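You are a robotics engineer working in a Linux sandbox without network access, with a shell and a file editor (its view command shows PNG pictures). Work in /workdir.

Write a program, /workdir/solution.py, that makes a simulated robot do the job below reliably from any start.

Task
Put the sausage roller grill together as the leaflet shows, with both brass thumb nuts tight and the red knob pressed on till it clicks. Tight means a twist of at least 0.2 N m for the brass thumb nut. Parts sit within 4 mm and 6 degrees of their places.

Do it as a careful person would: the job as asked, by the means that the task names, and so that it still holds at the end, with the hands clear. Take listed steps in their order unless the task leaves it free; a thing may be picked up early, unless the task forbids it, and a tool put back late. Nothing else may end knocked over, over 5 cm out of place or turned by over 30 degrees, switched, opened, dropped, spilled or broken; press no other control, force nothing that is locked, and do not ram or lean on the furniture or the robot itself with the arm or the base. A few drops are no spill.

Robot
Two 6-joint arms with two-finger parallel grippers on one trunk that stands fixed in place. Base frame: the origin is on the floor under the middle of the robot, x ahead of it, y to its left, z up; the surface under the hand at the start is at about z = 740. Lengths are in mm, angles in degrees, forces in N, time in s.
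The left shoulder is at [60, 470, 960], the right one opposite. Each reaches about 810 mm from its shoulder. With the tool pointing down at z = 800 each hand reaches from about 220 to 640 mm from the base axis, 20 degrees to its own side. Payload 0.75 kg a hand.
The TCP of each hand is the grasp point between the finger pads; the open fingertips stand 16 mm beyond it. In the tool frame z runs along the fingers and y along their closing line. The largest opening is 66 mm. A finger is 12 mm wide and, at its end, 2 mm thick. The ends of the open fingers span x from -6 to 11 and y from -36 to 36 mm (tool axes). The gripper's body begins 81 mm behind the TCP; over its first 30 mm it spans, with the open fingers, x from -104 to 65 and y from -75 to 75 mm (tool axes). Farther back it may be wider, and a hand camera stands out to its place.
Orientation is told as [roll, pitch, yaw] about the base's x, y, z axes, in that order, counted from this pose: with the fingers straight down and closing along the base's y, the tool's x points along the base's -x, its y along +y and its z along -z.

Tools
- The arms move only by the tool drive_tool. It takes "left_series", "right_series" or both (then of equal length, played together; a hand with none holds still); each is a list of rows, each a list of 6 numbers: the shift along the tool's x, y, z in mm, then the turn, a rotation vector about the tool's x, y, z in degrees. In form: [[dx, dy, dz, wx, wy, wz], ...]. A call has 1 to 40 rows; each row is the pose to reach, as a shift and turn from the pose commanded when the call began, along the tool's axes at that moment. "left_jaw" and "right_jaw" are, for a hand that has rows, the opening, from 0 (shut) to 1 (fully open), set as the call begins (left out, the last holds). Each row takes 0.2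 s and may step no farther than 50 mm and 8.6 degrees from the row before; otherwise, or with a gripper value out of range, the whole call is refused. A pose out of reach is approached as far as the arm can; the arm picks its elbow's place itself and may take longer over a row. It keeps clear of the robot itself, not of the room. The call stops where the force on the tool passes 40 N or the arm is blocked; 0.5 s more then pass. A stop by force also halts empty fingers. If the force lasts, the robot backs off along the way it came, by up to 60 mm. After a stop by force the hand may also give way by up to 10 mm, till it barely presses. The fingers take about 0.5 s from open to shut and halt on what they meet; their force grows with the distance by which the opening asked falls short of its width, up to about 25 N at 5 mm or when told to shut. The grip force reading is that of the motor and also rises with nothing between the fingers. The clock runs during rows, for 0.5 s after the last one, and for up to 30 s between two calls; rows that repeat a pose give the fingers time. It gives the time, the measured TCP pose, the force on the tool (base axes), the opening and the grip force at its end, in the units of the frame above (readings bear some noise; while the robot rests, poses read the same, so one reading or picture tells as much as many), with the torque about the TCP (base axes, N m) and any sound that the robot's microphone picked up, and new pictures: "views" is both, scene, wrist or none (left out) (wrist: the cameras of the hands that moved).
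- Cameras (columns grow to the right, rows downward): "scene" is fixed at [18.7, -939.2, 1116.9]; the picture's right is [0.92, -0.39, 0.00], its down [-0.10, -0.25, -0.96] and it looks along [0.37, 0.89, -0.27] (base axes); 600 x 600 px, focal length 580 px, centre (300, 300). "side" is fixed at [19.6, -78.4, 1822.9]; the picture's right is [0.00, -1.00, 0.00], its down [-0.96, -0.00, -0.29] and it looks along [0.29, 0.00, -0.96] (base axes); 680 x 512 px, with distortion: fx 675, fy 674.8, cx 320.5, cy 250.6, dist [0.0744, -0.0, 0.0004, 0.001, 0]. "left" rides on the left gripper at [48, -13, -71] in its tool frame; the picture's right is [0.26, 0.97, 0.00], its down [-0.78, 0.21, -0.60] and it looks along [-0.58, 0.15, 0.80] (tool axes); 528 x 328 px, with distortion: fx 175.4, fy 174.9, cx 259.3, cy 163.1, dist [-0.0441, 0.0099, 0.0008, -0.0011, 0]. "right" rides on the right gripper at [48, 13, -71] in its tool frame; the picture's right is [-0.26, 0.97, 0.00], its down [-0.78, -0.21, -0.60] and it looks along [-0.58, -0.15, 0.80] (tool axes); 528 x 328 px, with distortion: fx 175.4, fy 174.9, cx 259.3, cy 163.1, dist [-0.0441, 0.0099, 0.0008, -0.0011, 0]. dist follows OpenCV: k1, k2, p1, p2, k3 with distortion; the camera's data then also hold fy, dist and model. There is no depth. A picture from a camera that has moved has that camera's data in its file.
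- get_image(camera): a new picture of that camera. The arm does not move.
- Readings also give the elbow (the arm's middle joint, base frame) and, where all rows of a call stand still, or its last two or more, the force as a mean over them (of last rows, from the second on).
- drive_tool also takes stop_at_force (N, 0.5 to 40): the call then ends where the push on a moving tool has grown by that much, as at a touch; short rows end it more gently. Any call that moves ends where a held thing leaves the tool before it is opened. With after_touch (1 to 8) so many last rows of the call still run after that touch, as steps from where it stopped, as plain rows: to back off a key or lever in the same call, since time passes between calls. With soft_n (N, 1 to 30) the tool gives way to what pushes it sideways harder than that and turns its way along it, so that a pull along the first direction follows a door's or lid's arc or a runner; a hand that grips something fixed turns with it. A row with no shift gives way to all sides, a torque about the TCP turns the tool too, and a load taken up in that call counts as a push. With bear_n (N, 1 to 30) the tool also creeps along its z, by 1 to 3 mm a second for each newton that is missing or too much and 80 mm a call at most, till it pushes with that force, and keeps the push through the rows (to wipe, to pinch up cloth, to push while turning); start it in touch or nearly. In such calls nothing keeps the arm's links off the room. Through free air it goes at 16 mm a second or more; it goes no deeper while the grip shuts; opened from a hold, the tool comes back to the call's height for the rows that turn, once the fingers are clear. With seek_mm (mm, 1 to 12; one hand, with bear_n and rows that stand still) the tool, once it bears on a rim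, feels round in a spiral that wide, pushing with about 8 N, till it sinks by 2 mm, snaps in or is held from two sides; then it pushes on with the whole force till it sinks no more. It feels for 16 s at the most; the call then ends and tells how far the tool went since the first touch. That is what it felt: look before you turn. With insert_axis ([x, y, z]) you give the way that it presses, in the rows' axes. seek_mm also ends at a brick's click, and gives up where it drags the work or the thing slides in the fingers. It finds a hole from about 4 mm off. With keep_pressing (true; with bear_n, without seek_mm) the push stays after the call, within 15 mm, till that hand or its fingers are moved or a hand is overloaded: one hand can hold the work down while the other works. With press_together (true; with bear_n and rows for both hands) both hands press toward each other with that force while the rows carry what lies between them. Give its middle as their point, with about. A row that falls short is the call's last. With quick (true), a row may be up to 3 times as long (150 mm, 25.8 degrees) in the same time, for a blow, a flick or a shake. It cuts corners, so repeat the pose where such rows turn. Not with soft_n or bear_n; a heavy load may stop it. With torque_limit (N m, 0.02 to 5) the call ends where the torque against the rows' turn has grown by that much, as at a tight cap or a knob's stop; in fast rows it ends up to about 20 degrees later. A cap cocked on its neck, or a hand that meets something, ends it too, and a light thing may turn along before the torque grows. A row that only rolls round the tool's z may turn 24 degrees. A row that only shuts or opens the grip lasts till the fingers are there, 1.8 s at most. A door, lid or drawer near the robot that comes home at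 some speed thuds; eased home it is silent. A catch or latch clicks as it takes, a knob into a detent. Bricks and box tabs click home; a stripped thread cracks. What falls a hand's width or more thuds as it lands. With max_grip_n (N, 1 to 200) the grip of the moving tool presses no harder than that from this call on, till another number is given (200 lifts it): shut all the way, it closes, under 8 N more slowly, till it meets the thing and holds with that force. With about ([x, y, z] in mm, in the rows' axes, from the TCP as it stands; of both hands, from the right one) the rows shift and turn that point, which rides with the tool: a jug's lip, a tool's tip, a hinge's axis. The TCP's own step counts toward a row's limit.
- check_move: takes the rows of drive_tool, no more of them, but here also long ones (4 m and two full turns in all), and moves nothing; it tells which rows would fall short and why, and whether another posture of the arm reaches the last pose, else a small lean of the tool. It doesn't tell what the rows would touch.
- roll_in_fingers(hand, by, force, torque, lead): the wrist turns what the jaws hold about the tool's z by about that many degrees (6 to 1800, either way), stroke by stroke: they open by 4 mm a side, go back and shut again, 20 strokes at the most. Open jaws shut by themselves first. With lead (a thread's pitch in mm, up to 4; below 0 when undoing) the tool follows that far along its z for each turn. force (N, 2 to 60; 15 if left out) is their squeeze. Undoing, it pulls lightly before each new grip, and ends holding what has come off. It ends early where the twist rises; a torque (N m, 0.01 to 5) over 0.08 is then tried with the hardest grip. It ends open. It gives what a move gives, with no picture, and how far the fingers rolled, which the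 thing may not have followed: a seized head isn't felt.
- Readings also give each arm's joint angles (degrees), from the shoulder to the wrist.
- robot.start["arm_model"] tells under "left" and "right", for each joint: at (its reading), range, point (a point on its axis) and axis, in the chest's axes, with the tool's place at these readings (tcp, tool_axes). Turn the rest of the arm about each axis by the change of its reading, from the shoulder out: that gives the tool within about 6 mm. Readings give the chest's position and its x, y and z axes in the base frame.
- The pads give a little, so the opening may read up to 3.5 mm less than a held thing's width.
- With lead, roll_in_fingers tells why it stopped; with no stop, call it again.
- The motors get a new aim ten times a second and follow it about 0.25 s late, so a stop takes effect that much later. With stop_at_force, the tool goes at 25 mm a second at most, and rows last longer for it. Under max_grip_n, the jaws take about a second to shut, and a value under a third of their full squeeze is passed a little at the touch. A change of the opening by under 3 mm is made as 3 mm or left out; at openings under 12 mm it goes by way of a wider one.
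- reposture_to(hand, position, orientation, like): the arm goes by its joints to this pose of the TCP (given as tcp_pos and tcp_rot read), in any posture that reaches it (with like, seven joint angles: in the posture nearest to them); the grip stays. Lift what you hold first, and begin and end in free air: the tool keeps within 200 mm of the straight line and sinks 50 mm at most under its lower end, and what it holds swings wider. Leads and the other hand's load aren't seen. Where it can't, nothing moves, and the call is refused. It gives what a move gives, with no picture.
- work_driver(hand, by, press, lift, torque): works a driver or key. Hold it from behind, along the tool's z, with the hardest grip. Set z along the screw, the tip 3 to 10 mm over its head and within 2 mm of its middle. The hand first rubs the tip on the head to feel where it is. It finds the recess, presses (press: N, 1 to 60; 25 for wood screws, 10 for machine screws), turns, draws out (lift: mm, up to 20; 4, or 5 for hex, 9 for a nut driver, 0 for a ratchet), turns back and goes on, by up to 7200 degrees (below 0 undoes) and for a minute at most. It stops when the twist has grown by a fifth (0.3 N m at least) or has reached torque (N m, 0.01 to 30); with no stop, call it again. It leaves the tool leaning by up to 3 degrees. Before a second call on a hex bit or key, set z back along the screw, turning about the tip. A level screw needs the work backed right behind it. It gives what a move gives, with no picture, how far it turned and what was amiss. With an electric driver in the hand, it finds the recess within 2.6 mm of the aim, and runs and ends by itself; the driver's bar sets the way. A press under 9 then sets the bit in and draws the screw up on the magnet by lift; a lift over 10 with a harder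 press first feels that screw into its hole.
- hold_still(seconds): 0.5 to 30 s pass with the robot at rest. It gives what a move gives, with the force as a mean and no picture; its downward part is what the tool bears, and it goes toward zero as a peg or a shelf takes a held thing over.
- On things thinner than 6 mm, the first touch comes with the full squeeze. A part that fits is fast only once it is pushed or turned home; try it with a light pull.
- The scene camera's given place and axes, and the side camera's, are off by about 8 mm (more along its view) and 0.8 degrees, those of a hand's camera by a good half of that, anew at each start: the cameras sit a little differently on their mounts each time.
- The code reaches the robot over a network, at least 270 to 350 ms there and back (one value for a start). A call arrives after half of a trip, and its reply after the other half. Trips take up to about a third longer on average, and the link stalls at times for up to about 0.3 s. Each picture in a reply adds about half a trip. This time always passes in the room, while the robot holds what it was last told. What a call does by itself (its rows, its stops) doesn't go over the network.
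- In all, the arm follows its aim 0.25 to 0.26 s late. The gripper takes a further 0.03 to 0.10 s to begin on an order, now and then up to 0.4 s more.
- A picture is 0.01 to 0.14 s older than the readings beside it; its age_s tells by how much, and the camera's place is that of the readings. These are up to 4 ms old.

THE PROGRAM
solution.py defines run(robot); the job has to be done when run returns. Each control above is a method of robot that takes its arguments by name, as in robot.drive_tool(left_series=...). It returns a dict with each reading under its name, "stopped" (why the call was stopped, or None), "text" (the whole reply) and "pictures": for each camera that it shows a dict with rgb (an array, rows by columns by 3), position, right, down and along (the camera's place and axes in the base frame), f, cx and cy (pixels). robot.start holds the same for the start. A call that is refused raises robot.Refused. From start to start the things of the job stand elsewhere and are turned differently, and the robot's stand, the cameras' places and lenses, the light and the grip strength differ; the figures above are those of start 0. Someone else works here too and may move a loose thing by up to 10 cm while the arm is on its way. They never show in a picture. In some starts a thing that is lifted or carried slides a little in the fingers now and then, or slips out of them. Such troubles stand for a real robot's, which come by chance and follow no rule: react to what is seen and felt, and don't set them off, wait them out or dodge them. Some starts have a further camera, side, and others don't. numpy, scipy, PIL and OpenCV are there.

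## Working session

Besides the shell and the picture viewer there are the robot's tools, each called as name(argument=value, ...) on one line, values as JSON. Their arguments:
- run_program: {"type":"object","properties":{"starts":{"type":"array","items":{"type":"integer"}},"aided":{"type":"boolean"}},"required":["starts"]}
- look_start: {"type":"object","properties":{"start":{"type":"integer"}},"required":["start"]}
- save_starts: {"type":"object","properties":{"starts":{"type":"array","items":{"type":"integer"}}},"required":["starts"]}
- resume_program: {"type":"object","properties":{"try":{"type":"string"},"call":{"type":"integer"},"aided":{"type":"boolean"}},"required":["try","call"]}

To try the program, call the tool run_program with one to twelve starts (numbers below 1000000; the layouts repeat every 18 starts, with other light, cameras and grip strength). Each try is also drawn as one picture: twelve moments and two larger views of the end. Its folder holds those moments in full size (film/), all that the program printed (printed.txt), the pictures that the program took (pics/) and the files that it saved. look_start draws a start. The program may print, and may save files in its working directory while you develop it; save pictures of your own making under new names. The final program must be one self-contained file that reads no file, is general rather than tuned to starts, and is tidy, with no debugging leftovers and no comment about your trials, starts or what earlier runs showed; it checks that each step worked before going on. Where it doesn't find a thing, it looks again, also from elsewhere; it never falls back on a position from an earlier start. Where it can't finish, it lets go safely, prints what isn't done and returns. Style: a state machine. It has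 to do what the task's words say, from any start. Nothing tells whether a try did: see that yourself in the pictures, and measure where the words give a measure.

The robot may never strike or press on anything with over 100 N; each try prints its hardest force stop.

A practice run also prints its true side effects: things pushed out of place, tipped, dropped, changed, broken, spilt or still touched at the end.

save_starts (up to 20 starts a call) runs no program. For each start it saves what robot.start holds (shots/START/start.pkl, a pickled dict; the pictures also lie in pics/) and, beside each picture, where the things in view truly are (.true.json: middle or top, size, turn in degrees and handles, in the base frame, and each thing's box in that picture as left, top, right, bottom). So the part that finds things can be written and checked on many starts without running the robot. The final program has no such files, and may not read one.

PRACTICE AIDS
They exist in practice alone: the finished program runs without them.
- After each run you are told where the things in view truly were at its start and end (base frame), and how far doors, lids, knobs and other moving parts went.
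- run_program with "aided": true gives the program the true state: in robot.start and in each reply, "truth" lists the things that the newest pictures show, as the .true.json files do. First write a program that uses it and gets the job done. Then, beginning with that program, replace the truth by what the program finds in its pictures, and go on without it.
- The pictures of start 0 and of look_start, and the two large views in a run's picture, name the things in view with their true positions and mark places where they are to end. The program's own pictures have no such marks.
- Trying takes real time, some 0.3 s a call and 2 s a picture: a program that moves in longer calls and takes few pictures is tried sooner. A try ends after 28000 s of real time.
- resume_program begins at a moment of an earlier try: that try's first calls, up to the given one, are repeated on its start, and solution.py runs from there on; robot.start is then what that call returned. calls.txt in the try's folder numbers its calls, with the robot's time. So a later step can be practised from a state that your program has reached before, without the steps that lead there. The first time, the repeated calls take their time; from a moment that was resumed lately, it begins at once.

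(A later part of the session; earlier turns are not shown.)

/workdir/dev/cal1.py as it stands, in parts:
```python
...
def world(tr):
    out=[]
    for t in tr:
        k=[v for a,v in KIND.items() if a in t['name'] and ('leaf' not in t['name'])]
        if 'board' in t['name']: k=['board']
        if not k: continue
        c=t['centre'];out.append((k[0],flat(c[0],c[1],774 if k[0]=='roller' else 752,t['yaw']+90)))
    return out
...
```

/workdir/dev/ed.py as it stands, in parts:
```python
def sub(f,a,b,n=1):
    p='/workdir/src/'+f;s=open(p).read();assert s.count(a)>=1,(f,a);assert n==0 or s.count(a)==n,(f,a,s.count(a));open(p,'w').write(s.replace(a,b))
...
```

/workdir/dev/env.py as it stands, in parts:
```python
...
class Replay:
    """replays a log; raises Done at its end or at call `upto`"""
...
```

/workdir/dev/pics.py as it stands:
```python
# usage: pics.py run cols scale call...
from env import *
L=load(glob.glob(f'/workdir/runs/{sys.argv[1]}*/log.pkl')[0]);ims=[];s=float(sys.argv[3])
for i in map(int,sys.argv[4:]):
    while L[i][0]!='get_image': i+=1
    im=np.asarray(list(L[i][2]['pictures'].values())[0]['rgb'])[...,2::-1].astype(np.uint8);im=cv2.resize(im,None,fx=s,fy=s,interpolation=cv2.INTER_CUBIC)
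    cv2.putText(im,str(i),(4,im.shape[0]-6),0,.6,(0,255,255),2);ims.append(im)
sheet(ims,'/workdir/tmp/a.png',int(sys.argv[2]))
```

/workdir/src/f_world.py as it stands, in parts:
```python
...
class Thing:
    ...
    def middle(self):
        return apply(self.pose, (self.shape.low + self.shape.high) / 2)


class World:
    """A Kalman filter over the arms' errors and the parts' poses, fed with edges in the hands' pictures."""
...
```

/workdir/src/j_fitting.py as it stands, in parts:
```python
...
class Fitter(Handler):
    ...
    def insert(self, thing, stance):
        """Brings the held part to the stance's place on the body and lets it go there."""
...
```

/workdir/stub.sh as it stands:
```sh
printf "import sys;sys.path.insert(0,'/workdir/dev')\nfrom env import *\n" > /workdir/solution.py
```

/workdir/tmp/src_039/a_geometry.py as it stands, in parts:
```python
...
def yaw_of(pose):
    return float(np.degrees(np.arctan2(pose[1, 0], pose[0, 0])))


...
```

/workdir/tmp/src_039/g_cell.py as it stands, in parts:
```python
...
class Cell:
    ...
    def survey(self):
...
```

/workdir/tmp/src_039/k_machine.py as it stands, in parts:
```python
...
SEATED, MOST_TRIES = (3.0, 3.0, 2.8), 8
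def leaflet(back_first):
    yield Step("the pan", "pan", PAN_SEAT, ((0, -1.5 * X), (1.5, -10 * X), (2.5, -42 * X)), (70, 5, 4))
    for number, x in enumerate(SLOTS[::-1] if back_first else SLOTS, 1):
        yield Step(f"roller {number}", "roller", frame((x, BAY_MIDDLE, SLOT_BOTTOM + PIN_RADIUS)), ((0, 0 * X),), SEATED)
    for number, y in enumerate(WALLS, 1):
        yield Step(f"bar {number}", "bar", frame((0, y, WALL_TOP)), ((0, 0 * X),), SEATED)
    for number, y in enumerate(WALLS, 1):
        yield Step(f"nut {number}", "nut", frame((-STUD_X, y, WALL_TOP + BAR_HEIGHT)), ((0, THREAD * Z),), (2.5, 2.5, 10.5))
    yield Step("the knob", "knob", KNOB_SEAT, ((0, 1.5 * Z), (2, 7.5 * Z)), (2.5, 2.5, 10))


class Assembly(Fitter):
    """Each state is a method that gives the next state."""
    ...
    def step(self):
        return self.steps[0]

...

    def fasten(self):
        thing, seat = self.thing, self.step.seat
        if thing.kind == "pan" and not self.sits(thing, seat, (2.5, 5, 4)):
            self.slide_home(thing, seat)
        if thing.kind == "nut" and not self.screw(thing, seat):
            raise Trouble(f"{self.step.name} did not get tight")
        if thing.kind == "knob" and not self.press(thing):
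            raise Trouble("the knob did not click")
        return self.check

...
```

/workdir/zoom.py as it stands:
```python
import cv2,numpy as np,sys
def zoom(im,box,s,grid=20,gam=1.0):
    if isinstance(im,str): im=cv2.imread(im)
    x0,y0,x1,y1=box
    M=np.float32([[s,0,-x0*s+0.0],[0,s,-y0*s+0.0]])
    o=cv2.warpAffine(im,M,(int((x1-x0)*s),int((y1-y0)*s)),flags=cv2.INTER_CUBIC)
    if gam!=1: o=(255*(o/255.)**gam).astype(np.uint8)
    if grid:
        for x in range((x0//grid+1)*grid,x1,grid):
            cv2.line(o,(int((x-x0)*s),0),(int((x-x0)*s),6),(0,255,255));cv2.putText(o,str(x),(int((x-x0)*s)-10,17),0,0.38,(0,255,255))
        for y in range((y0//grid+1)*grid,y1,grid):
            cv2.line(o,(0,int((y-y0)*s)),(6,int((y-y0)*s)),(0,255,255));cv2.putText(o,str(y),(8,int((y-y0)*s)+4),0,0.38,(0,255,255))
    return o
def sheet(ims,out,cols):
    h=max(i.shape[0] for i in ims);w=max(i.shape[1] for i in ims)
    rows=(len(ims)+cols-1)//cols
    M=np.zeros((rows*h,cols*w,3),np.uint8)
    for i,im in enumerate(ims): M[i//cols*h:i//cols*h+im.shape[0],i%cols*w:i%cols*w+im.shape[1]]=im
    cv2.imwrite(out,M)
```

```bash
cd /workdir/dev; export OMP_NUM_THREADS=1 OPENBLAS_NUM_THREADS=1; python pics.py 040_start4506 3 1.0 76 78 86 88 94 97; cat ../tmp/t7a.txt | grep -o "^[0-9]*:\|kn:.*" | paste - -
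```

```text
0:	kn:r0>r0+63w35c0!r0 54
10:	kn:r5>r5>.l45>l45+63w35c0!l48 46
11:	kn:r15>r15+69w35c2!r24 41
14:	kn:r15>r15+69w35c2!r24 34
1:	kn:r0>r0+63w35c0!r0 37
```

View /workdir/tmp/a.png

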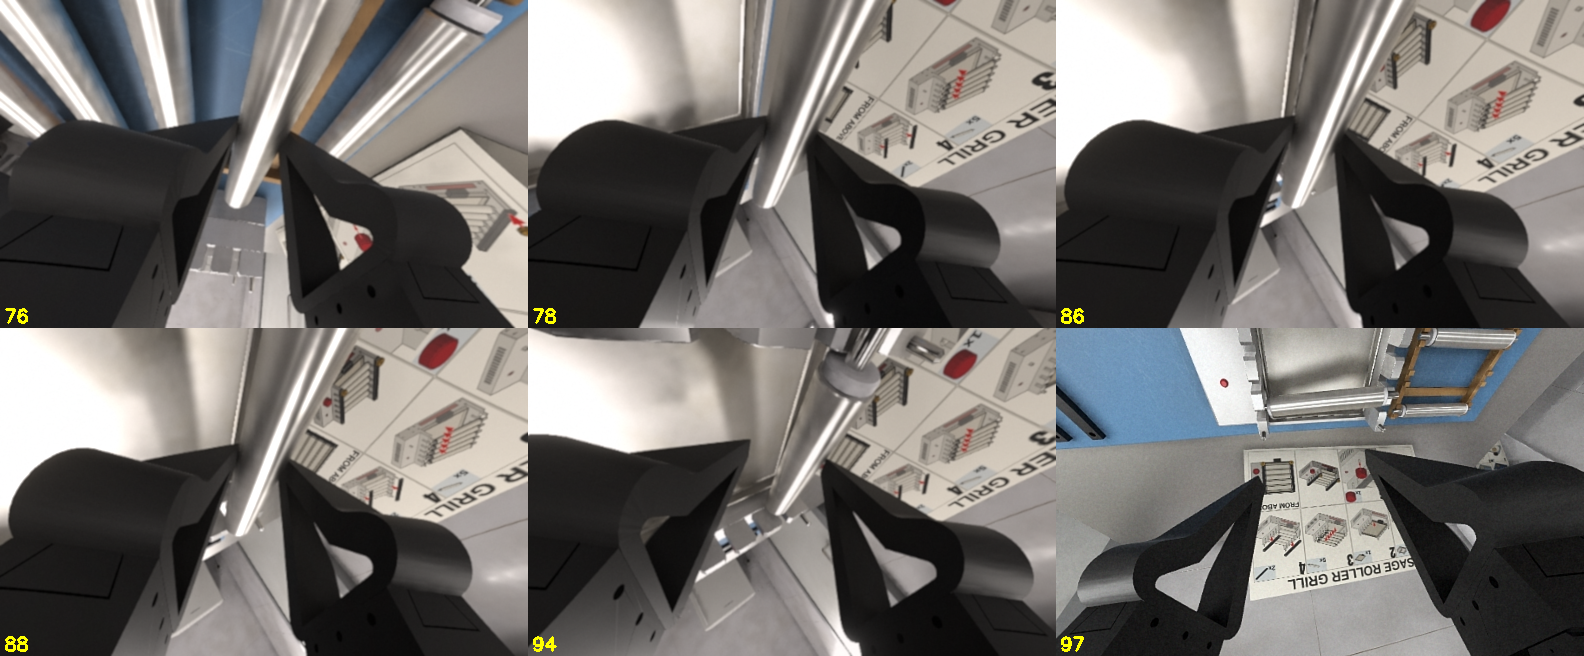

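```bash
cd /workdir; export OMP_NUM_THREADS=1 OPENBLAS_NUM_THREADS=1; cat > tmp/e1.py <<'E'
import sys;sys.path.insert(0,'/workdir/dev')
from ed import *
sub('k_machine.py','''SLOT_BOTTOM + PIN_RADIUS)), ((0, 0 * X),), SEATED)''','''SLOT_BOTTOM + PIN_RADIUS)), ((0, 0 * X),), (7, 5, 8))''')
sub('k_machine.py','''    def fasten(self):
        thing, seat = self.thing, self.step.seat
''','''    def fasten(self):
        """Brings the part home. A roller needs no help: with both pins in their slots it can only lie at the bottom."""
        thing, seat = self.thing, self.step.seat
        if thing.kind == "roller":
            self.world.put(thing, seat, FITS["roller"].loose, self.body)
''')
E
python tmp/e1.py
cd dev; timeout 500 python smoke.py 1 2>&1 | tail -5; cat ../tmp/t7a.txt | grep -o "^[0-9]*:\|pa:[^ ]*\|kn:.*" | paste - - -
```

```text
Done: nut 1
Done: nut 2
Done: the knob
The grill is put together.
1 calls 422 45
0:	pa:r0>r0-43w2c2!l12	kn:r0>r0+63w35c0!r0 54
10:	pa:r5>r5>.r5>r5-43w2c2!r0	kn:r5>r5>.l45>l45+63w35c0!l48 46
11:	pa:r0>r0-2w26c0!r0	kn:r15>r15+69w35c2!r24 41
14:	pa:r0>r0-2w26c0!r0	kn:r15>r15+69w35c2!r24 34
1:	pa:r10>r10-2w26c0!r6	kn:r0>r0+63w35c0!r0 37
2:	pa:r0>r0-2w26c0!r0	kn:r0>r0+63w35c0!r0 43
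3:	pa:r0>r0-3w26c0!r0	kn:r0>r0+63w35c0!r0 54
```

```bash
cd /workdir; rm -rf tmp/src_041; cp -r src tmp/src_041; sh stub.sh; cat solution.py; python -c "print([s%18 for s in (2174,2351,2530,2718,2886,3076,3242,3423,3607,3794,3970,4152)])"
```

```text
import sys;sys.path.insert(0,'/workdir/dev')
from env import *
[14, 11, 10, 0, 6, 16, 2, 3, 7, 14, 10, 12]
```

run_program(starts=[2174,2351,2530,2718,2886,3076,3242,3423,3607,3794,3970,4152])

```text
start 2174: the program ran to its end; ended at 1294 s after 627 calls; force stops 0; side effects: none; picture: runs/041_start2174/film.png
truly, at the start (base frame, mm): roller grill body middle [478.0, -78.0, 818.0], turned 11.0 degrees; grease pan middle [498.0, -345.0, 762.0], turned -90.0 degrees; steel roller middle [345.0, 165.0, 774.0], turned -90.0 degrees; steel roller middle [403.0, 165.0, 774.0], turned -90.0 degrees; steel roller middle [461.0, 165.0, 774.0], turned -90.0 degrees; steel roller middle [519.0, 165.0, 774.0], turned -90.0 degrees; steel roller middle [577.0, 165.0, 774.0], turned -90.0 degrees; black keeper bar middle [500.0, -462.0, 757.0], turned -90.0 degrees; black keeper bar middle [500.0, -512.0, 757.0], turned -90.0 degrees; brass thumb nut middle [306.0, -284.0, 760.0], turned 27.0 degrees; brass thumb nut middle [342.0, -370.0, 760.0], turned -90.0 degrees; red heat knob middle [345.0, -445.0, 763.0], turned -90.0 degrees; roller cradle middle [460.0, 165.0, 764.0], turned -90.0 degrees; blue prep board middle [460.0, -110.0, 746.0], turned -90.0 degrees
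truly, at the end (base frame, mm): roller grill body middle [478.0, -79.0, 818.0], turned 11.0 degrees; grease pan middle [448.0, -98.0, 808.0], turned 10.0 degrees; steel roller middle [451.0, -116.0, 836.0], turned -169.0 degrees; steel roller middle [438.0, -52.0, 836.0], turned 10.0 degrees; steel roller middle [432.0, -19.0, 836.0], turned 11.0 degrees; steel roller middle [445.0, -84.0, 836.0], turned -169.0 degrees; steel roller middle [456.0, -149.0, 836.0], turned 11.0 degrees; black keeper bar middle [529.0, -68.0, 865.0], turned 11.0 degrees; black keeper bar middle [362.0, -101.0, 865.0], turned 11.0 degrees; brass thumb nut middle [546.0, -157.0, 879.0], turned -56.0 degrees; brass thumb nut middle [379.0, -189.0, 879.0], turned -83.0 degrees; red heat knob middle [579.0, -105.0, 826.0], turned -140.0 degrees; roller cradle middle [458.0, 165.0, 764.0], turned -90.0 degrees; blue prep board middle [460.0, -110.0, 746.0], turned -90.0 degrees
Done: the pan
Done: roller 1
Done: roller 2
Done: roller 3
Done: roller 4
Done: roller 5
Done: bar 1
Done: bar 2
Done: nut 1
Done: nut 2
Done: the knob
The grill is put together.

start 2351: the program ran to its end; ended at 1268 s after 595 calls; force stops 0; side effects: none; picture: runs/041_start2351/film.png
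truly, at the start (base frame, mm): roller grill body middle [438.0, -54.0, 818.0], turned 26.0 degrees; grease pan middle [498.0, -295.0, 762.0], turned -90.0 degrees; steel roller middle [345.0, 215.0, 774.0], turned -90.0 degrees; steel roller middle [403.0, 215.0, 774.0], turned -90.0 degrees; steel roller middle [461.0, 215.0, 774.0], turned -90.0 degrees; steel roller middle [519.0, 215.0, 774.0], turned -90.0 degrees; steel roller middle [577.0, 215.0, 774.0], turned -90.0 degrees; black keeper bar middle [500.0, -412.0, 757.0], turned -90.0 degrees; black keeper bar middle [491.0, -463.0, 757.0], turned -90.0 degrees; brass thumb nut middle [320.0, -235.0, 760.0], turned -142.0 degrees; brass thumb nut middle [342.0, -320.0, 760.0], turned -90.0 degrees; red heat knob middle [345.0, -395.0, 763.0], turned -90.0 degrees; roller cradle middle [460.0, 215.0, 764.0], turned -90.0 degrees; blue prep board middle [460.0, -60.0, 746.0], turned -90.0 degrees
truly, at the end (base frame, mm): roller grill body middle [438.0, -54.0, 818.0], turned 25.0 degrees; grease pan middle [416.0, -79.0, 808.0], turned 25.0 degrees; steel roller middle [394.0, -38.0, 836.0], turned 25.0 degrees; steel roller middle [380.0, -8.0, 836.0], turned 25.0 degrees; steel roller middle [409.0, -68.0, 836.0], turned -155.0 degrees; steel roller middle [422.0, -98.0, 836.0], turned -155.0 degrees; steel roller middle [438.0, -128.0, 836.0], turned 26.0 degrees; black keeper bar middle [485.0, -32.0, 865.0], turned -155.0 degrees; black keeper bar middle [333.0, -105.0, 865.0], turned 25.0 degrees; brass thumb nut middle [524.0, -113.0, 879.0], turned -124.0 degrees; brass thumb nut middle [371.0, -186.0, 879.0], turned -99.0 degrees; red heat knob middle [543.0, -54.0, 826.0], turned -13.0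 degrees; roller cradle middle [459.0, 215.0, 764.0], turned -90.0 degrees
Done: the pan
Done: roller 1
Done: roller 2
Done: roller 3
Done: roller 4
Done: roller 5
Done: bar 1
Done: bar 2
Done: nut 1
Done: nut 2
Done: the knob
The grill is put together.

start 2530: the program ran to its end; ended at 1802 s after 965 calls; force stops 0; side effects: none; picture: runs/041_start2530/film.png
truly, at the start (base frame, mm): roller grill body middle [533.0, -95.0, 818.0], turned 80.0 degrees; grease pan middle [549.0, -346.0, 762.0], turned -90.0 degrees; steel roller middle [392.0, 163.0, 774.0], turned -90.0 degrees; steel roller middle [450.0, 163.0, 774.0], turned -90.0 degrees; steel roller middle [508.0, 164.0, 774.0], turned -90.0 degrees; steel roller middle [566.0, 164.0, 774.0], turned -90.0 degrees; steel roller middle [624.0, 165.0, 774.0], turned -90.0 degrees; black keeper bar middle [552.0, -463.0, 757.0], turned -90.0 degrees; black keeper bar middle [553.0, -513.0, 757.0], turned -90.0 degrees; brass thumb nut middle [381.0, 9.0, 760.0], turned 5.0 degrees; brass thumb nut middle [405.0, -506.0, 760.0], turned -64.0 degrees; red heat knob middle [390.0, -377.0, 763.0], turned 43.0 degrees; roller cradle middle [507.0, 164.0, 764.0], turned -90.0 degrees; blue prep board middle [509.0, -111.0, 746.0], turned -90.0 degrees
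truly, at the end (base frame, mm): roller grill body middle [533.0, -96.0, 818.0], turned 80.0 degrees; grease pan middle [541.0, -129.0, 808.0], turned 80.0 degrees; steel roller middle [495.0, -123.0, 836.0], turned 80.0 degrees; steel roller middle [528.0, -129.0, 836.0], turned 80.0 degrees; steel roller middle [561.0, -132.0, 836.0], turned -100.0 degrees; steel roller middle [593.0, -140.0, 836.0], turned -100.0 degrees; steel roller middle [462.0, -116.0, 836.0], turned 80.0 degrees; black keeper bar middle [542.0, -45.0, 865.0], turned -100.0 degrees; black keeper bar middle [513.0, -211.0, 865.0], turned -100.0 degrees; brass thumb nut middle [631.0, -60.0, 879.0], turned -17.0 degrees; brass thumb nut middle [601.0, -227.0, 879.0], turned -9.0 degrees; red heat knob middle [594.0, -11.0, 826.0], turned 84.0 degrees; roller cradle middle [506.0, 164.0, 764.0], turned -90.0 degrees
Done: the pan
Done: roller 1
Done: roller 2
Done: roller 3
Done: roller 4
Done: roller 5
Done: bar 1
Done: bar 2
Done: nut 1
Done: nut 2
Done: the knob
The grill is put together.

start 2718: the program ran to its end; ended at 1401 s after 699 calls; force stops 0; side effects: none; picture: runs/041_start2718/film.png
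truly, at the start (base frame, mm): roller grill body middle [412.0, -67.0, 818.0], turned 167.0 degrees; grease pan middle [448.0, -295.0, 762.0], turned -90.0 degrees; steel roller middle [295.0, 215.0, 774.0], turned -90.0 degrees; steel roller middle [353.0, 215.0, 774.0], turned -90.0 degrees; steel roller middle [411.0, 215.0, 774.0], turned -90.0 degrees; steel roller middle [469.0, 215.0, 774.0], turned -90.0 degrees; steel roller middle [527.0, 215.0, 774.0], turned -90.0 degrees; black keeper bar middle [450.0, -412.0, 757.0], turned -90.0 degrees; black keeper bar middle [450.0, -462.0, 757.0], turned -90.0 degrees; brass thumb nut middle [266.0, -227.0, 760.0], turned -48.0 degrees; brass thumb nut middle [272.0, -346.0, 760.0], turned 149.0 degrees; red heat knob middle [293.0, -439.0, 763.0], turned -131.0 degrees; blue prep board middle [410.0, -60.0, 746.0], turned -90.0 degrees; roller cradle middle [410.0, 215.0, 764.0], turned -90.0 degrees; roller grill leaflet middle [692.0, -14.0, 873.0], turned -88.0 degrees
truly, at the end (base frame, mm): roller grill body middle [412.0, -67.0, 818.0], turned 167.0 degrees; grease pan middle [448.0, -62.0, 808.0], turned 167.0 degrees; steel roller middle [429.0, -138.0, 836.0], turned 167.0 degrees; steel roller middle [438.0, -106.0, 836.0], turned 167.0 degrees; steel roller middle [451.0, -42.0, 836.0], turned -13.0 degrees; steel roller middle [459.0, -10.0, 836.0], turned 167.0 degrees; steel roller middle [444.0, -74.0, 836.0], turned 167.0 degrees; black keeper bar middle [360.0, -56.0, 865.0], turned -13.0 degrees; black keeper bar middle [526.0, -94.0, 865.0], turned 167.0 degrees; brass thumb nut middle [381.0, 32.0, 879.0], turned -140.0 degrees; brass thumb nut middle [547.0, -6.0, 879.0], turned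 51.0 degrees; red heat knob middle [330.0, -2.0, 826.0], turned -143.0 degrees; roller cradle middle [412.0, 216.0, 764.0], turned -90.0 degrees
Done: the pan
Done: roller 1
Done: roller 2
Done: roller 3
Done: roller 4
Done: roller 5
Done: bar 1
Done: bar 2
Done: nut 1
Done: nut 2
Done: the knob
The grill is put together.

start 2886: the program ran to its end; ended at 1053 s after 467 calls; force stops 0; side effects: none; picture: runs/041_start2886/film.png
truly, at the start (base frame, mm): roller grill body middle [468.0, -72.0, 818.0], turned -90.0 degrees; grease pan middle [498.0, -295.0, 762.0], turned -90.0 degrees; steel roller middle [345.0, 215.0, 774.0], turned -90.0 degrees; steel roller middle [403.0, 215.0, 774.0], turned -90.0 degrees; steel roller middle [461.0, 215.0, 774.0], turned -90.0 degrees; steel roller middle [519.0, 215.0, 774.0], turned -90.0 degrees; steel roller middle [577.0, 215.0, 774.0], turned -90.0 degrees; black keeper bar middle [500.0, -412.0, 757.0], turned -90.0 degrees; black keeper bar middle [500.0, -462.0, 757.0], turned -90.0 degrees; brass thumb nut middle [322.0, -138.0, 760.0], turned -174.0 degrees; brass thumb nut middle [341.0, -343.0, 760.0], turned -19.0 degrees; red heat knob middle [345.0, -438.0, 763.0], turned 130.0 degrees; roller cradle middle [460.0, 215.0, 764.0], turned -90.0 degrees; blue prep board middle [460.0, -60.0, 746.0], turned -90.0 degrees
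truly, at the end (base frame, mm): roller grill body middle [468.0, -71.0, 818.0], turned -90.0 degrees; grease pan middle [455.0, -38.0, 808.0], turned -90.0 degrees; steel roller middle [436.0, -40.0, 836.0], turned -90.0 degrees; steel roller middle [468.0, -40.0, 836.0], turned -90.0 degrees; steel roller middle [501.0, -39.0, 836.0], turned -90.0 degrees; steel roller middle [534.0, -38.0, 836.0], turned -90.0 degrees; steel roller middle [403.0, -38.0, 836.0], turned -90.0 degrees; black keeper bar middle [467.0, -124.0, 865.0], turned -90.0 degrees; black keeper bar middle [469.0, 45.0, 865.0], turned -90.0 degrees; brass thumb nut middle [378.0, -124.0, 879.0], turned -109.0 degrees; brass thumb nut middle [378.0, 46.0, 879.0], turned 9.0 degrees; red heat knob middle [423.0, -166.0, 826.0], turned -137.0 degrees; roller cradle middle [460.0, 215.0, 764.0], turned -90.0 degrees
Done: the pan
Done: roller 1
Done: roller 2
Done: roller 3
Done: roller 4
Done: roller 5
Done: bar 1
Done: bar 2
Done: nut 1
Done: nut 2
Done: the knob
The grill is put together.

start 3076: the program ran to its end; ended at 1382 s after 648 calls; force stops 0; side effects: none; picture: runs/041_start3076/film.png
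truly, at the start (base frame, mm): roller grill body middle [534.0, -161.0, 818.0], turned -93.0 degrees; grease pan middle [548.0, -395.0, 762.0], turned -90.0 degrees; steel roller middle [395.0, 115.0, 774.0], turned -90.0 degrees; steel roller middle [453.0, 115.0, 774.0], turned -90.0 degrees; steel roller middle [511.0, 115.0, 774.0], turned -90.0 degrees; steel roller middle [569.0, 115.0, 774.0], turned -90.0 degrees; steel roller middle [627.0, 115.0, 774.0], turned -90.0 degrees; black keeper bar middle [550.0, -512.0, 757.0], turned -90.0 degrees; black keeper bar middle [550.0, -562.0, 757.0], turned -90.0 degrees; brass thumb nut middle [341.0, -169.0, 752.0], turned -151.0 degrees; brass thumb nut middle [376.0, -427.0, 760.0], turned -146.0 degrees; red heat knob middle [365.0, -501.0, 763.0], turned 44.0 degrees; roller cradle middle [510.0, 115.0, 764.0], turned -90.0 degrees; blue prep board middle [510.0, -160.0, 746.0], turned -90.0 degrees
truly, at the end (base frame, mm): roller grill body middle [534.0, -161.0, 818.0], turned -93.0 degrees; grease pan middle [523.0, -126.0, 808.0], turned -93.0 degrees; steel roller middle [471.0, -125.0, 836.0], turned -93.0 degrees; steel roller middle [504.0, -126.0, 836.0], turned -93.0 degrees; steel roller middle [537.0, -128.0, 836.0], turned -93.0 degrees; steel roller middle [570.0, -130.0, 836.0], turned -93.0 degrees; steel roller middle [602.0, -131.0, 836.0], turned -94.0 degrees; black keeper bar middle [531.0, -213.0, 865.0], turned -94.0 degrees; black keeper bar middle [542.0, -43.0, 865.0], turned 87.0 degrees; brass thumb nut middle [441.0, -208.0, 879.0], turned -157.0 degrees; brass thumb nut middle [452.0, -38.0, 879.0], turned -70.0 degrees; red heat knob middle [484.0, -252.0, 826.0], turned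 149.0 degrees; blue prep board middle [510.0, -160.0, 746.0], turned -90.0 degrees
Done: the pan
Done: roller 1
Done: roller 2
Done: roller 3
Done: roller 4
Done: roller 5
Done: bar 1
Done: bar 2
Done: nut 1
Done: nut 2
Done: the knob
The grill is put together.

start 3242: the program ran to its end; ended at 1265 s after 571 calls; force stops 0; side effects: none; picture: runs/041_start3242/film.png
truly, at the start (base frame, mm): roller grill body middle [470.0, -111.0, 818.0], turned -90.0 degrees; grease pan middle [498.0, -345.0, 762.0], turned -90.0 degrees; steel roller middle [345.0, 165.0, 774.0], turned -90.0 degrees; steel roller middle [403.0, 165.0, 774.0], turned -90.0 degrees; steel roller middle [461.0, 165.0, 774.0], turned -90.0 degrees; steel roller middle [519.0, 165.0, 774.0], turned -90.0 degrees; steel roller middle [577.0, 165.0, 774.0], turned -90.0 degrees; black keeper bar middle [500.0, -462.0, 757.0], turned -90.0 degrees; black keeper bar middle [500.0, -512.0, 757.0], turned -90.0 degrees; brass thumb nut middle [290.0, -43.0, 752.0], turned -127.0 degrees; brass thumb nut middle [317.0, -406.0, 760.0], turned 131.0 degrees; red heat knob middle [348.0, -477.0, 763.0], turned -113.0 degrees; roller cradle middle [460.0, 165.0, 764.0], turned -90.0 degrees; blue prep board middle [460.0, -110.0, 746.0], turned -90.0 degrees
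truly, at the end (base frame, mm): roller grill body middle [469.0, -110.0, 818.0], turned -90.0 degrees; grease pan middle [456.0, -78.0, 808.0], turned -91.0 degrees; steel roller middle [437.0, -76.0, 836.0], turned 90.0 degrees; steel roller middle [470.0, -76.0, 836.0], turned -90.0 degrees; steel roller middle [503.0, -77.0, 836.0], turned -90.0 degrees; steel roller middle [536.0, -79.0, 836.0], turned -90.0 degrees; steel roller middle [403.0, -78.0, 836.0], turned -90.0 degrees; black keeper bar middle [468.0, -163.0, 865.0], turned -90.0 degrees; black keeper bar middle [471.0, 8.0, 865.0], turned 90.0 degrees; brass thumb nut middle [379.0, -162.0, 879.0], turned 159.0 degrees; brass thumb nut middle [380.0, 8.0, 879.0], turned -139.0 degrees; red heat knob middle [424.0, -204.0, 826.0], turned -3.0 degrees; roller cradle middle [459.0, 165.0, 764.0], turned -90.0 degrees; blue prep board middle [460.0, -110.0, 746.0], turned -90.0 degrees
Done: the pan
Done: roller 1
Done: roller 2
Done: roller 3
Done: roller 4
Done: roller 5
Done: bar 1
Done: bar 2
Done: nut 1
Done: nut 2
Done: the knob
The grill is put together.

start 3423: the program ran to its end; ended at 1208 s after 539 calls; force stops 0; side effects: none; picture: runs/041_start3423/film.png
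truly, at the start (base frame, mm): roller grill body middle [466.0, -63.0, 818.0], turned -91.0 degrees; grease pan middle [490.0, -298.0, 762.0], turned -91.0 degrees; steel roller middle [345.0, 215.0, 774.0], turned -91.0 degrees; steel roller middle [403.0, 214.0, 774.0], turned -91.0 degrees; steel roller middle [461.0, 213.0, 774.0], turned -91.0 degrees; steel roller middle [519.0, 212.0, 774.0], turned -91.0 degrees; steel roller middle [577.0, 211.0, 774.0], turned -91.0 degrees; black keeper bar middle [450.0, -419.0, 757.0], turned 87.0 degrees; black keeper bar middle [489.0, -465.0, 757.0], turned -91.0 degrees; brass thumb nut middle [282.0, -82.0, 753.0], turned 88.0 degrees; brass thumb nut middle [333.0, -320.0, 760.0], turned -91.0 degrees; red heat knob middle [331.0, -369.0, 763.0], turned -16.0 degrees; roller cradle middle [460.0, 213.0, 764.0], turned -91.0 degrees; blue prep board middle [456.0, -62.0, 746.0], turned -91.0 degrees
truly, at the end (base frame, mm): roller grill body middle [465.0, -63.0, 818.0], turned -91.0 degrees; grease pan middle [453.0, -29.0, 808.0], turned -91.0 degrees; steel roller middle [434.0, -30.0, 836.0], turned -91.0 degrees; steel roller middle [467.0, -29.0, 836.0], turned -91.0 degrees; steel roller middle [499.0, -29.0, 836.0], turned -91.0 degrees; steel roller middle [533.0, -33.0, 836.0], turned -91.0 degrees; steel roller middle [401.0, -28.0, 836.0], turned -91.0 degrees; black keeper bar middle [464.0, -116.0, 865.0], turned 89.0 degrees; black keeper bar middle [468.0, 54.0, 865.0], turned -91.0 degrees; brass thumb nut middle [375.0, -114.0, 879.0], turned 132.0 degrees; brass thumb nut middle [377.0, 56.0, 879.0], turned 152.0 degrees; red heat knob middle [419.0, -156.0, 826.0], turned 63.0 degrees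; roller cradle middle [461.0, 213.0, 764.0], turned -91.0 degrees
Done: the pan
Done: roller 1
Done: roller 2
Done: roller 3
Done: roller 4
Done: roller 5
Done: bar 1
Done: bar 2
Done: nut 1
Done: nut 2
Done: the knob
The grill is put together.

start 3607: the program ran to its end; ended at 2666 s after 718 calls; force stops 0; side effects: none; picture: runs/041_start3607/film.png
truly, at the start (base frame, mm): roller grill body middle [520.0, -61.0, 818.0], turned -90.0 degrees; grease pan middle [548.0, -295.0, 762.0], turned -90.0 degrees; steel roller middle [395.0, 215.0, 774.0], turned -90.0 degrees; steel roller middle [453.0, 215.0, 774.0], turned -90.0 degrees; steel roller middle [511.0, 215.0, 774.0], turned -90.0 degrees; steel roller middle [569.0, 215.0, 774.0], turned -90.0 degrees; steel roller middle [627.0, 215.0, 774.0], turned -90.0 degrees; black keeper bar middle [550.0, -412.0, 757.0], turned -90.0 degrees; black keeper bar middle [560.0, -458.0, 757.0], turned -100.0 degrees; brass thumb nut middle [384.0, -515.0, 754.0], turned -1.0 degrees; brass thumb nut middle [400.0, -335.0, 760.0], turned -63.0 degrees; red heat knob middle [412.0, -413.0, 763.0], turned 171.0 degrees; blue prep board middle [510.0, -60.0, 746.0], turned -90.0 degrees; roller cradle middle [510.0, 215.0, 764.0], turned -90.0 degrees
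truly, at the end (base frame, mm): roller grill body middle [520.0, -61.0, 818.0], turned -90.0 degrees; grease pan middle [548.0, -295.0, 762.0], turned -90.0 degrees; steel roller middle [395.0, 215.0, 774.0], turned -90.0 degrees; steel roller middle [453.0, 215.0, 774.0], turned -90.0 degrees; steel roller middle [511.0, 215.0, 774.0], turned -90.0 degrees; steel roller middle [569.0, 215.0, 774.0], turned -90.0 degrees; steel roller middle [627.0, 215.0, 774.0], turned -90.0 degrees; black keeper bar middle [550.0, -412.0, 757.0], turned -90.0 degrees; black keeper bar middle [560.0, -458.0, 757.0], turned -100.0 degrees; brass thumb nut middle [384.0, -515.0, 754.0], turned -1.0 degrees; brass thumb nut middle [400.0, -335.0, 760.0], turned -63.0 degrees; red heat knob middle [412.0, -413.0, 763.0], turned 171.0 degrees; roller cradle middle [510.0, 215.0, 764.0], turned -90.0 degrees
Trouble in take_stock: the body was not found
Trouble in take_stock: the body was not found
Trouble in take_stock: the body was not found
Trouble in take_stock: the body was not found
Trouble in take_stock: the body was not found
Trouble in take_stock: the body was not found
Trouble in take_stock: the body was not found
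Trouble in take_stock: the body was not found
Not done: the pan, roller 1, roller 2, roller 3, roller 4, roller 5, bar 1, bar 2, nut 1, nut 2, the knob

start 3794: the program ran to its end; ended at 1438 s after 698 calls; force stops 0; side effects: none; picture: runs/041_start3794/film.png
truly, at the start (base frame, mm): roller grill body middle [478.0, -78.0, 818.0], turned 11.0 degrees; grease pan middle [498.0, -345.0, 762.0], turned -90.0 degrees; steel roller middle [345.0, 165.0, 774.0], turned -90.0 degrees; steel roller middle [403.0, 165.0, 774.0], turned -90.0 degrees; steel roller middle [461.0, 165.0, 774.0], turned -90.0 degrees; steel roller middle [519.0, 165.0, 774.0], turned -90.0 degrees; steel roller middle [577.0, 165.0, 774.0], turned -90.0 degrees; black keeper bar middle [500.0, -462.0, 757.0], turned -90.0 degrees; black keeper bar middle [500.0, -512.0, 757.0], turned -90.0 degrees; brass thumb nut middle [306.0, -284.0, 760.0], turned 27.0 degrees; brass thumb nut middle [342.0, -370.0, 760.0], turned -90.0 degrees; red heat knob middle [345.0, -445.0, 763.0], turned -90.0 degrees; roller cradle middle [460.0, 165.0, 764.0], turned -90.0 degrees; blue prep board middle [460.0, -110.0, 746.0], turned -90.0 degrees
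truly, at the end (base frame, mm): roller grill body middle [477.0, -79.0, 818.0], turned 10.0 degrees; grease pan middle [448.0, -98.0, 808.0], turned 10.0 degrees; steel roller middle [450.0, -117.0, 836.0], turned 10.0 degrees; steel roller middle [439.0, -53.0, 836.0], turned 10.0 degrees; steel roller middle [432.0, -20.0, 836.0], turned 10.0 degrees; steel roller middle [446.0, -84.0, 836.0], turned -170.0 degrees; steel roller middle [457.0, -149.0, 836.0], turned 10.0 degrees; black keeper bar middle [529.0, -69.0, 865.0], turned 10.0 degrees; black keeper bar middle [361.0, -101.0, 865.0], turned 10.0 degrees; brass thumb nut middle [545.0, -158.0, 879.0], turned -62.0 degrees; brass thumb nut middle [378.0, -188.0, 879.0], turned -102.0 degrees; red heat knob middle [578.0, -106.0, 826.0], turned -140.0 degrees; roller cradle middle [460.0, 165.0, 764.0], turned -90.0 degrees; blue prep board middle [460.0, -110.0, 746.0], turned -90.0 degrees
Done: the pan
Done: roller 1
Done: roller 2
Done: roller 3
Trouble in fetch: the roller is no longer in the fingers
Done: roller 4
Done: roller 5
Done: bar 1
Done: bar 2
Done: nut 1
Trouble in fetch: the nut has been moved
Done: nut 2
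Done: the knob
The grill is put together.

start 3970: the program ran to its end; ended at 1852 s after 938 calls; force stops 0; side effects: none; picture: runs/041_start3970/film.png
truly, at the start (base frame, mm): roller grill body middle [533.0, -95.0, 818.0], turned 80.0 degrees; grease pan middle [549.0, -346.0, 762.0], turned -90.0 degrees; steel roller middle [392.0, 163.0, 774.0], turned -90.0 degrees; steel roller middle [450.0, 163.0, 774.0], turned -90.0 degrees; steel roller middle [508.0, 164.0, 774.0], turned -90.0 degrees; steel roller middle [566.0, 164.0, 774.0], turned -90.0 degrees; steel roller middle [624.0, 165.0, 774.0], turned -90.0 degrees; black keeper bar middle [552.0, -463.0, 757.0], turned -90.0 degrees; black keeper bar middle [553.0, -513.0, 757.0], turned -90.0 degrees; brass thumb nut middle [381.0, 9.0, 760.0], turned 5.0 degrees; brass thumb nut middle [405.0, -506.0, 760.0], turned -64.0 degrees; red heat knob middle [390.0, -377.0, 763.0], turned 43.0 degrees; blue prep board middle [509.0, -111.0, 746.0], turned -90.0 degrees; roller cradle middle [507.0, 164.0, 764.0], turned -90.0 degrees
truly, at the end (base frame, mm): roller grill body middle [534.0, -95.0, 818.0], turned 80.0 degrees; grease pan middle [541.0, -128.0, 808.0], turned 80.0 degrees; steel roller middle [495.0, -123.0, 836.0], turned 80.0 degrees; steel roller middle [528.0, -129.0, 836.0], turned -100.0 degrees; steel roller middle [561.0, -132.0, 836.0], turned -100.0 degrees; steel roller middle [593.0, -140.0, 836.0], turned -100.0 degrees; steel roller middle [462.0, -117.0, 836.0], turned 80.0 degrees; black keeper bar middle [542.0, -44.0, 865.0], turned -100.0 degrees; black keeper bar middle [513.0, -210.0, 865.0], turned -100.0 degrees; brass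 thumb nut middle [631.0, -59.0, 879.0], turned -52.0 degrees; brass thumb nut middle [602.0, -227.0, 879.0], turned -25.0 degrees; red heat knob middle [594.0, -10.0, 826.0], turned 84.0 degrees; roller cradle middle [507.0, 164.0, 764.0], turned -89.0 degrees
Trouble in fetch: stopped in row 3 (right hand): the held thing left the tool; the commanded pose is now the measured one
Trouble in fetch: stopped in row 3 (right hand): the held thing left the tool; the commanded pose is now the measured one
Done: the pan
Done: roller 1
Done: roller 2
Done: roller 3
Done: roller 4
Done: roller 5
Done: bar 1
Done: bar 2
Done: nut 1
Done: nut 2
Done: the knob
The grill is put together.

start 4152: the program ran to its end; ended at 1003 s after 436 calls; force stops 0; side effects: none; picture: runs/041_start4152/film.png
truly, at the start (base frame, mm): roller grill body middle [413.0, -61.0, 818.0], turned -89.0 degrees; grease pan middle [445.0, -295.0, 762.0], turned -89.0 degrees; steel roller middle [284.0, 213.0, 774.0], turned -89.0 degrees; steel roller middle [342.0, 213.0, 774.0], turned -89.0 degrees; steel roller middle [400.0, 214.0, 774.0], turned -89.0 degrees; steel roller middle [458.0, 215.0, 774.0], turned -89.0 degrees; steel roller middle [516.0, 216.0, 774.0], turned -89.0 degrees; black keeper bar middle [432.0, -400.0, 757.0], turned 88.0 degrees; black keeper bar middle [450.0, -462.0, 757.0], turned -89.0 degrees; brass thumb nut middle [269.0, -178.0, 760.0], turned -132.0 degrees; brass thumb nut middle [289.0, -322.0, 760.0], turned -89.0 degrees; red heat knob middle [294.0, -397.0, 763.0], turned -89.0 degrees; roller cradle middle [399.0, 214.0, 764.0], turned -89.0 degrees; blue prep board middle [403.0, -61.0, 746.0], turned -89.0 degrees
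truly, at the end (base frame, mm): roller grill body middle [413.0, -61.0, 818.0], turned -89.0 degrees; grease pan middle [400.0, -27.0, 808.0], turned -89.0 degrees; steel roller middle [380.0, -27.0, 836.0], turned -89.0 degrees; steel roller middle [413.0, -27.0, 836.0], turned -89.0 degrees; steel roller middle [447.0, -27.0, 836.0], turned -89.0 degrees; steel roller middle [479.0, -28.0, 836.0], turned -89.0 degrees; steel roller middle [347.0, -28.0, 836.0], turned -89.0 degrees; black keeper bar middle [413.0, -114.0, 865.0], turned 91.0 degrees; black keeper bar middle [412.0, 58.0, 865.0], turned 91.0 degrees; brass thumb nut middle [324.0, -114.0, 879.0], turned -109.0 degrees; brass thumb nut middle [322.0, 55.0, 879.0], turned -150.0 degrees; red heat knob middle [370.0, -156.0, 826.0], turned -8.0 degrees; roller cradle middle [402.0, 214.0, 764.0], turned -89.0 degrees
Done: the pan
Done: roller 1
Done: roller 2
Done: roller 3
Done: roller 4
Done: roller 5
Done: bar 1
Done: bar 2
Done: nut 1
Done: nut 2
Done: the knob
The grill is put together.
```

```bash
cd /workdir; export OMP_NUM_THREADS=1 OPENBLAS_NUM_THREADS=1; head -30 runs/041_start3607/log.txt | cut -c1-150; cd dev; python pics.py 041_start3607 3 1.0 1 3 5 7 9 11 13 15 17
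```

```text
  fingers left 0.85
  fingers right 0.82
== take_stock the pan 0.0 call 0
    spotted cradle [504. 221. 764.] 0.66/162
  located cradle [509. 216. 764.] 1 0 0.75/290
    spotted body [522. -58. 820.] 0.51/136
    spotted body [519. -61. 820.] 0.69/148
    spotted body [520. -62. 820.] 0.63/191
    spotted body [521. -60. 820.] 0.71/127
    spotted body [520. -58. 820.] 0.57/178
    spotted body [520. -60. 820.] 0.65/202
    spotted body [519. -59. 820.] 0.48/164
    spotted body [520. -59. 820.] 0.57/137
TROUBLE in take_stock: the body was not found
checkpoint trouble81 call 81
== recover the pan 323.5 call 81
== take_stock the pan 334.2 call 87
    spotted body [520. -59. 820.] 0.66/207
    spotted body [520. -59. 820.] 0.48/160
    spotted body [520. -61. 820.] 0.61/188
    spotted body [520. -59. 820.] 0.56/163
    spotted body [521. -59. 820.] 0.52/132
    spotted body [519. -61. 820.] 0.62/238
      ODD roller 0.03/26
    spotted body [520. -61. 820.] 0.57/120
TROUBLE in take_stock: the body was not found
checkpoint trouble169 call 169
== recover the pan 638.0 call 169
== take_stock the pan 648.2 call 175
    spotted body [521. -60. 820.] 0.65/208
```

View /workdir/tmp/a.png

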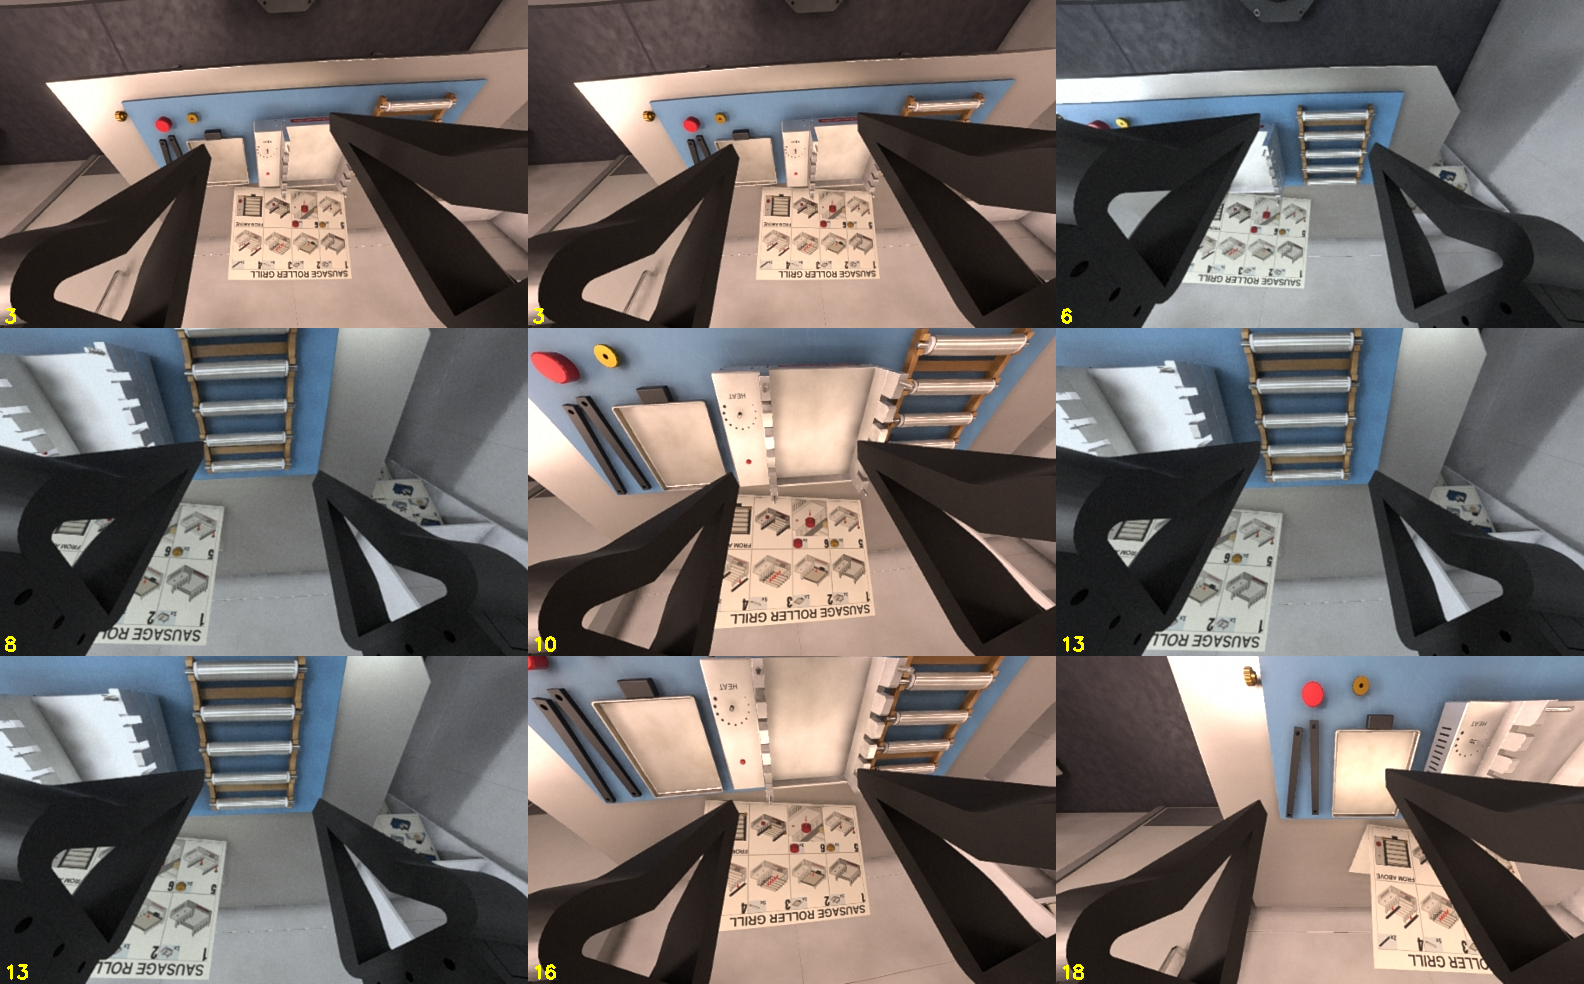

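```bash
cd /workdir/dev; export OMP_NUM_THREADS=1 OPENBLAS_NUM_THREADS=1; cat > t66.py <<'E'
from env import *
import env
R=Replay('041_start3607',upto=int(sys.argv[1]));A=Assembly(R)
c0=World.candidates
def cand(s,arm,t,n):
    f=c0(s,arm,t,n);print('  call',R.i,t.kind,np.round(f,2).tolist());return f
World.candidates=cand
ch=World.choose
def choose(s,arm,t,g,needed):
    r=ch(s,arm,t,g,needed);print('     choose',len(g),r,round(t.agreement,2),round(t.seen),t.middle.round(),round(yaw_of(t.pose)));return r
World.choose=choose
try: A.survey()
except Done as e: print(e)
E
python t66.py 22
```

```text
  call 3 board [[0.47, 492.0, -72.0, 4.0], [0.4, 500.0, -44.0, 4.0], [0.37, 796.0, -344.0, -90.0]]
     choose 3 True 0.68 184 [504. -44. 746.] 4
  call 6 cradle [[0.88, 504.0, 220.0, 3.0], [0.89, 448.0, 216.0, 3.0], [0.77, 448.0, 188.0, 3.0]]
     choose 3 True 0.66 162 [504. 221. 764.] 2
  call 8 cradle [[0.86, 508.0, 216.0, 1.07], [0.79, 564.0, 220.0, 1.07], [0.71, 508.0, 188.0, 4.07]]
     choose 2 True 0.75 290 [509. 216. 764.] 1
  call 10 body [[0.5, 512.0, -228.0, 0.0], [0.5, 508.0, -288.0, 24.0], [0.49, 536.0, -300.0, -12.0]]
     choose 72 False 0.0 0 [ 0. -0. 68.] 0
  call 13 body [[0.42, 540.0, -64.0, 84.0], [0.38, 544.0, -36.0, 84.0], [0.36, 512.0, -64.0, -6.0]]
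     choose 72 True 0.51 136 [522. -58. 820.] 1
  call 16 body [[0.49, 532.0, -268.0, -5.39], [0.48, 532.0, -232.0, -5.39], [0.44, 560.0, -276.0, 6.61]]
     choose 72 False 0.51 136 [521. -58. 820.] 1
  call 18 body [[0.45, 584.0, -272.0, -83.5], [0.41, 556.0, -248.0, 0.5], [0.4, 520.0, -92.0, 0.5]]
     choose 72 True 0.69 148 [519. -61. 820.] 0
  call 20 body [[0.52, 544.0, -276.0, 0.39], [0.49, 516.0, -232.0, 0.39], [0.39, 516.0, -280.0, 0.39]]
     choose 72 False 0.69 148 [519. -61. 820.] 0
  call 22 body [[0.6, 516.0, -64.0, 0.4], [0.52, 532.0, -92.0, -89.6], [0.51, 564.0, -312.0, 84.4]]
     choose 72 True 0.63 191 [520. -62. 820.] 1
23 drive_tool
```

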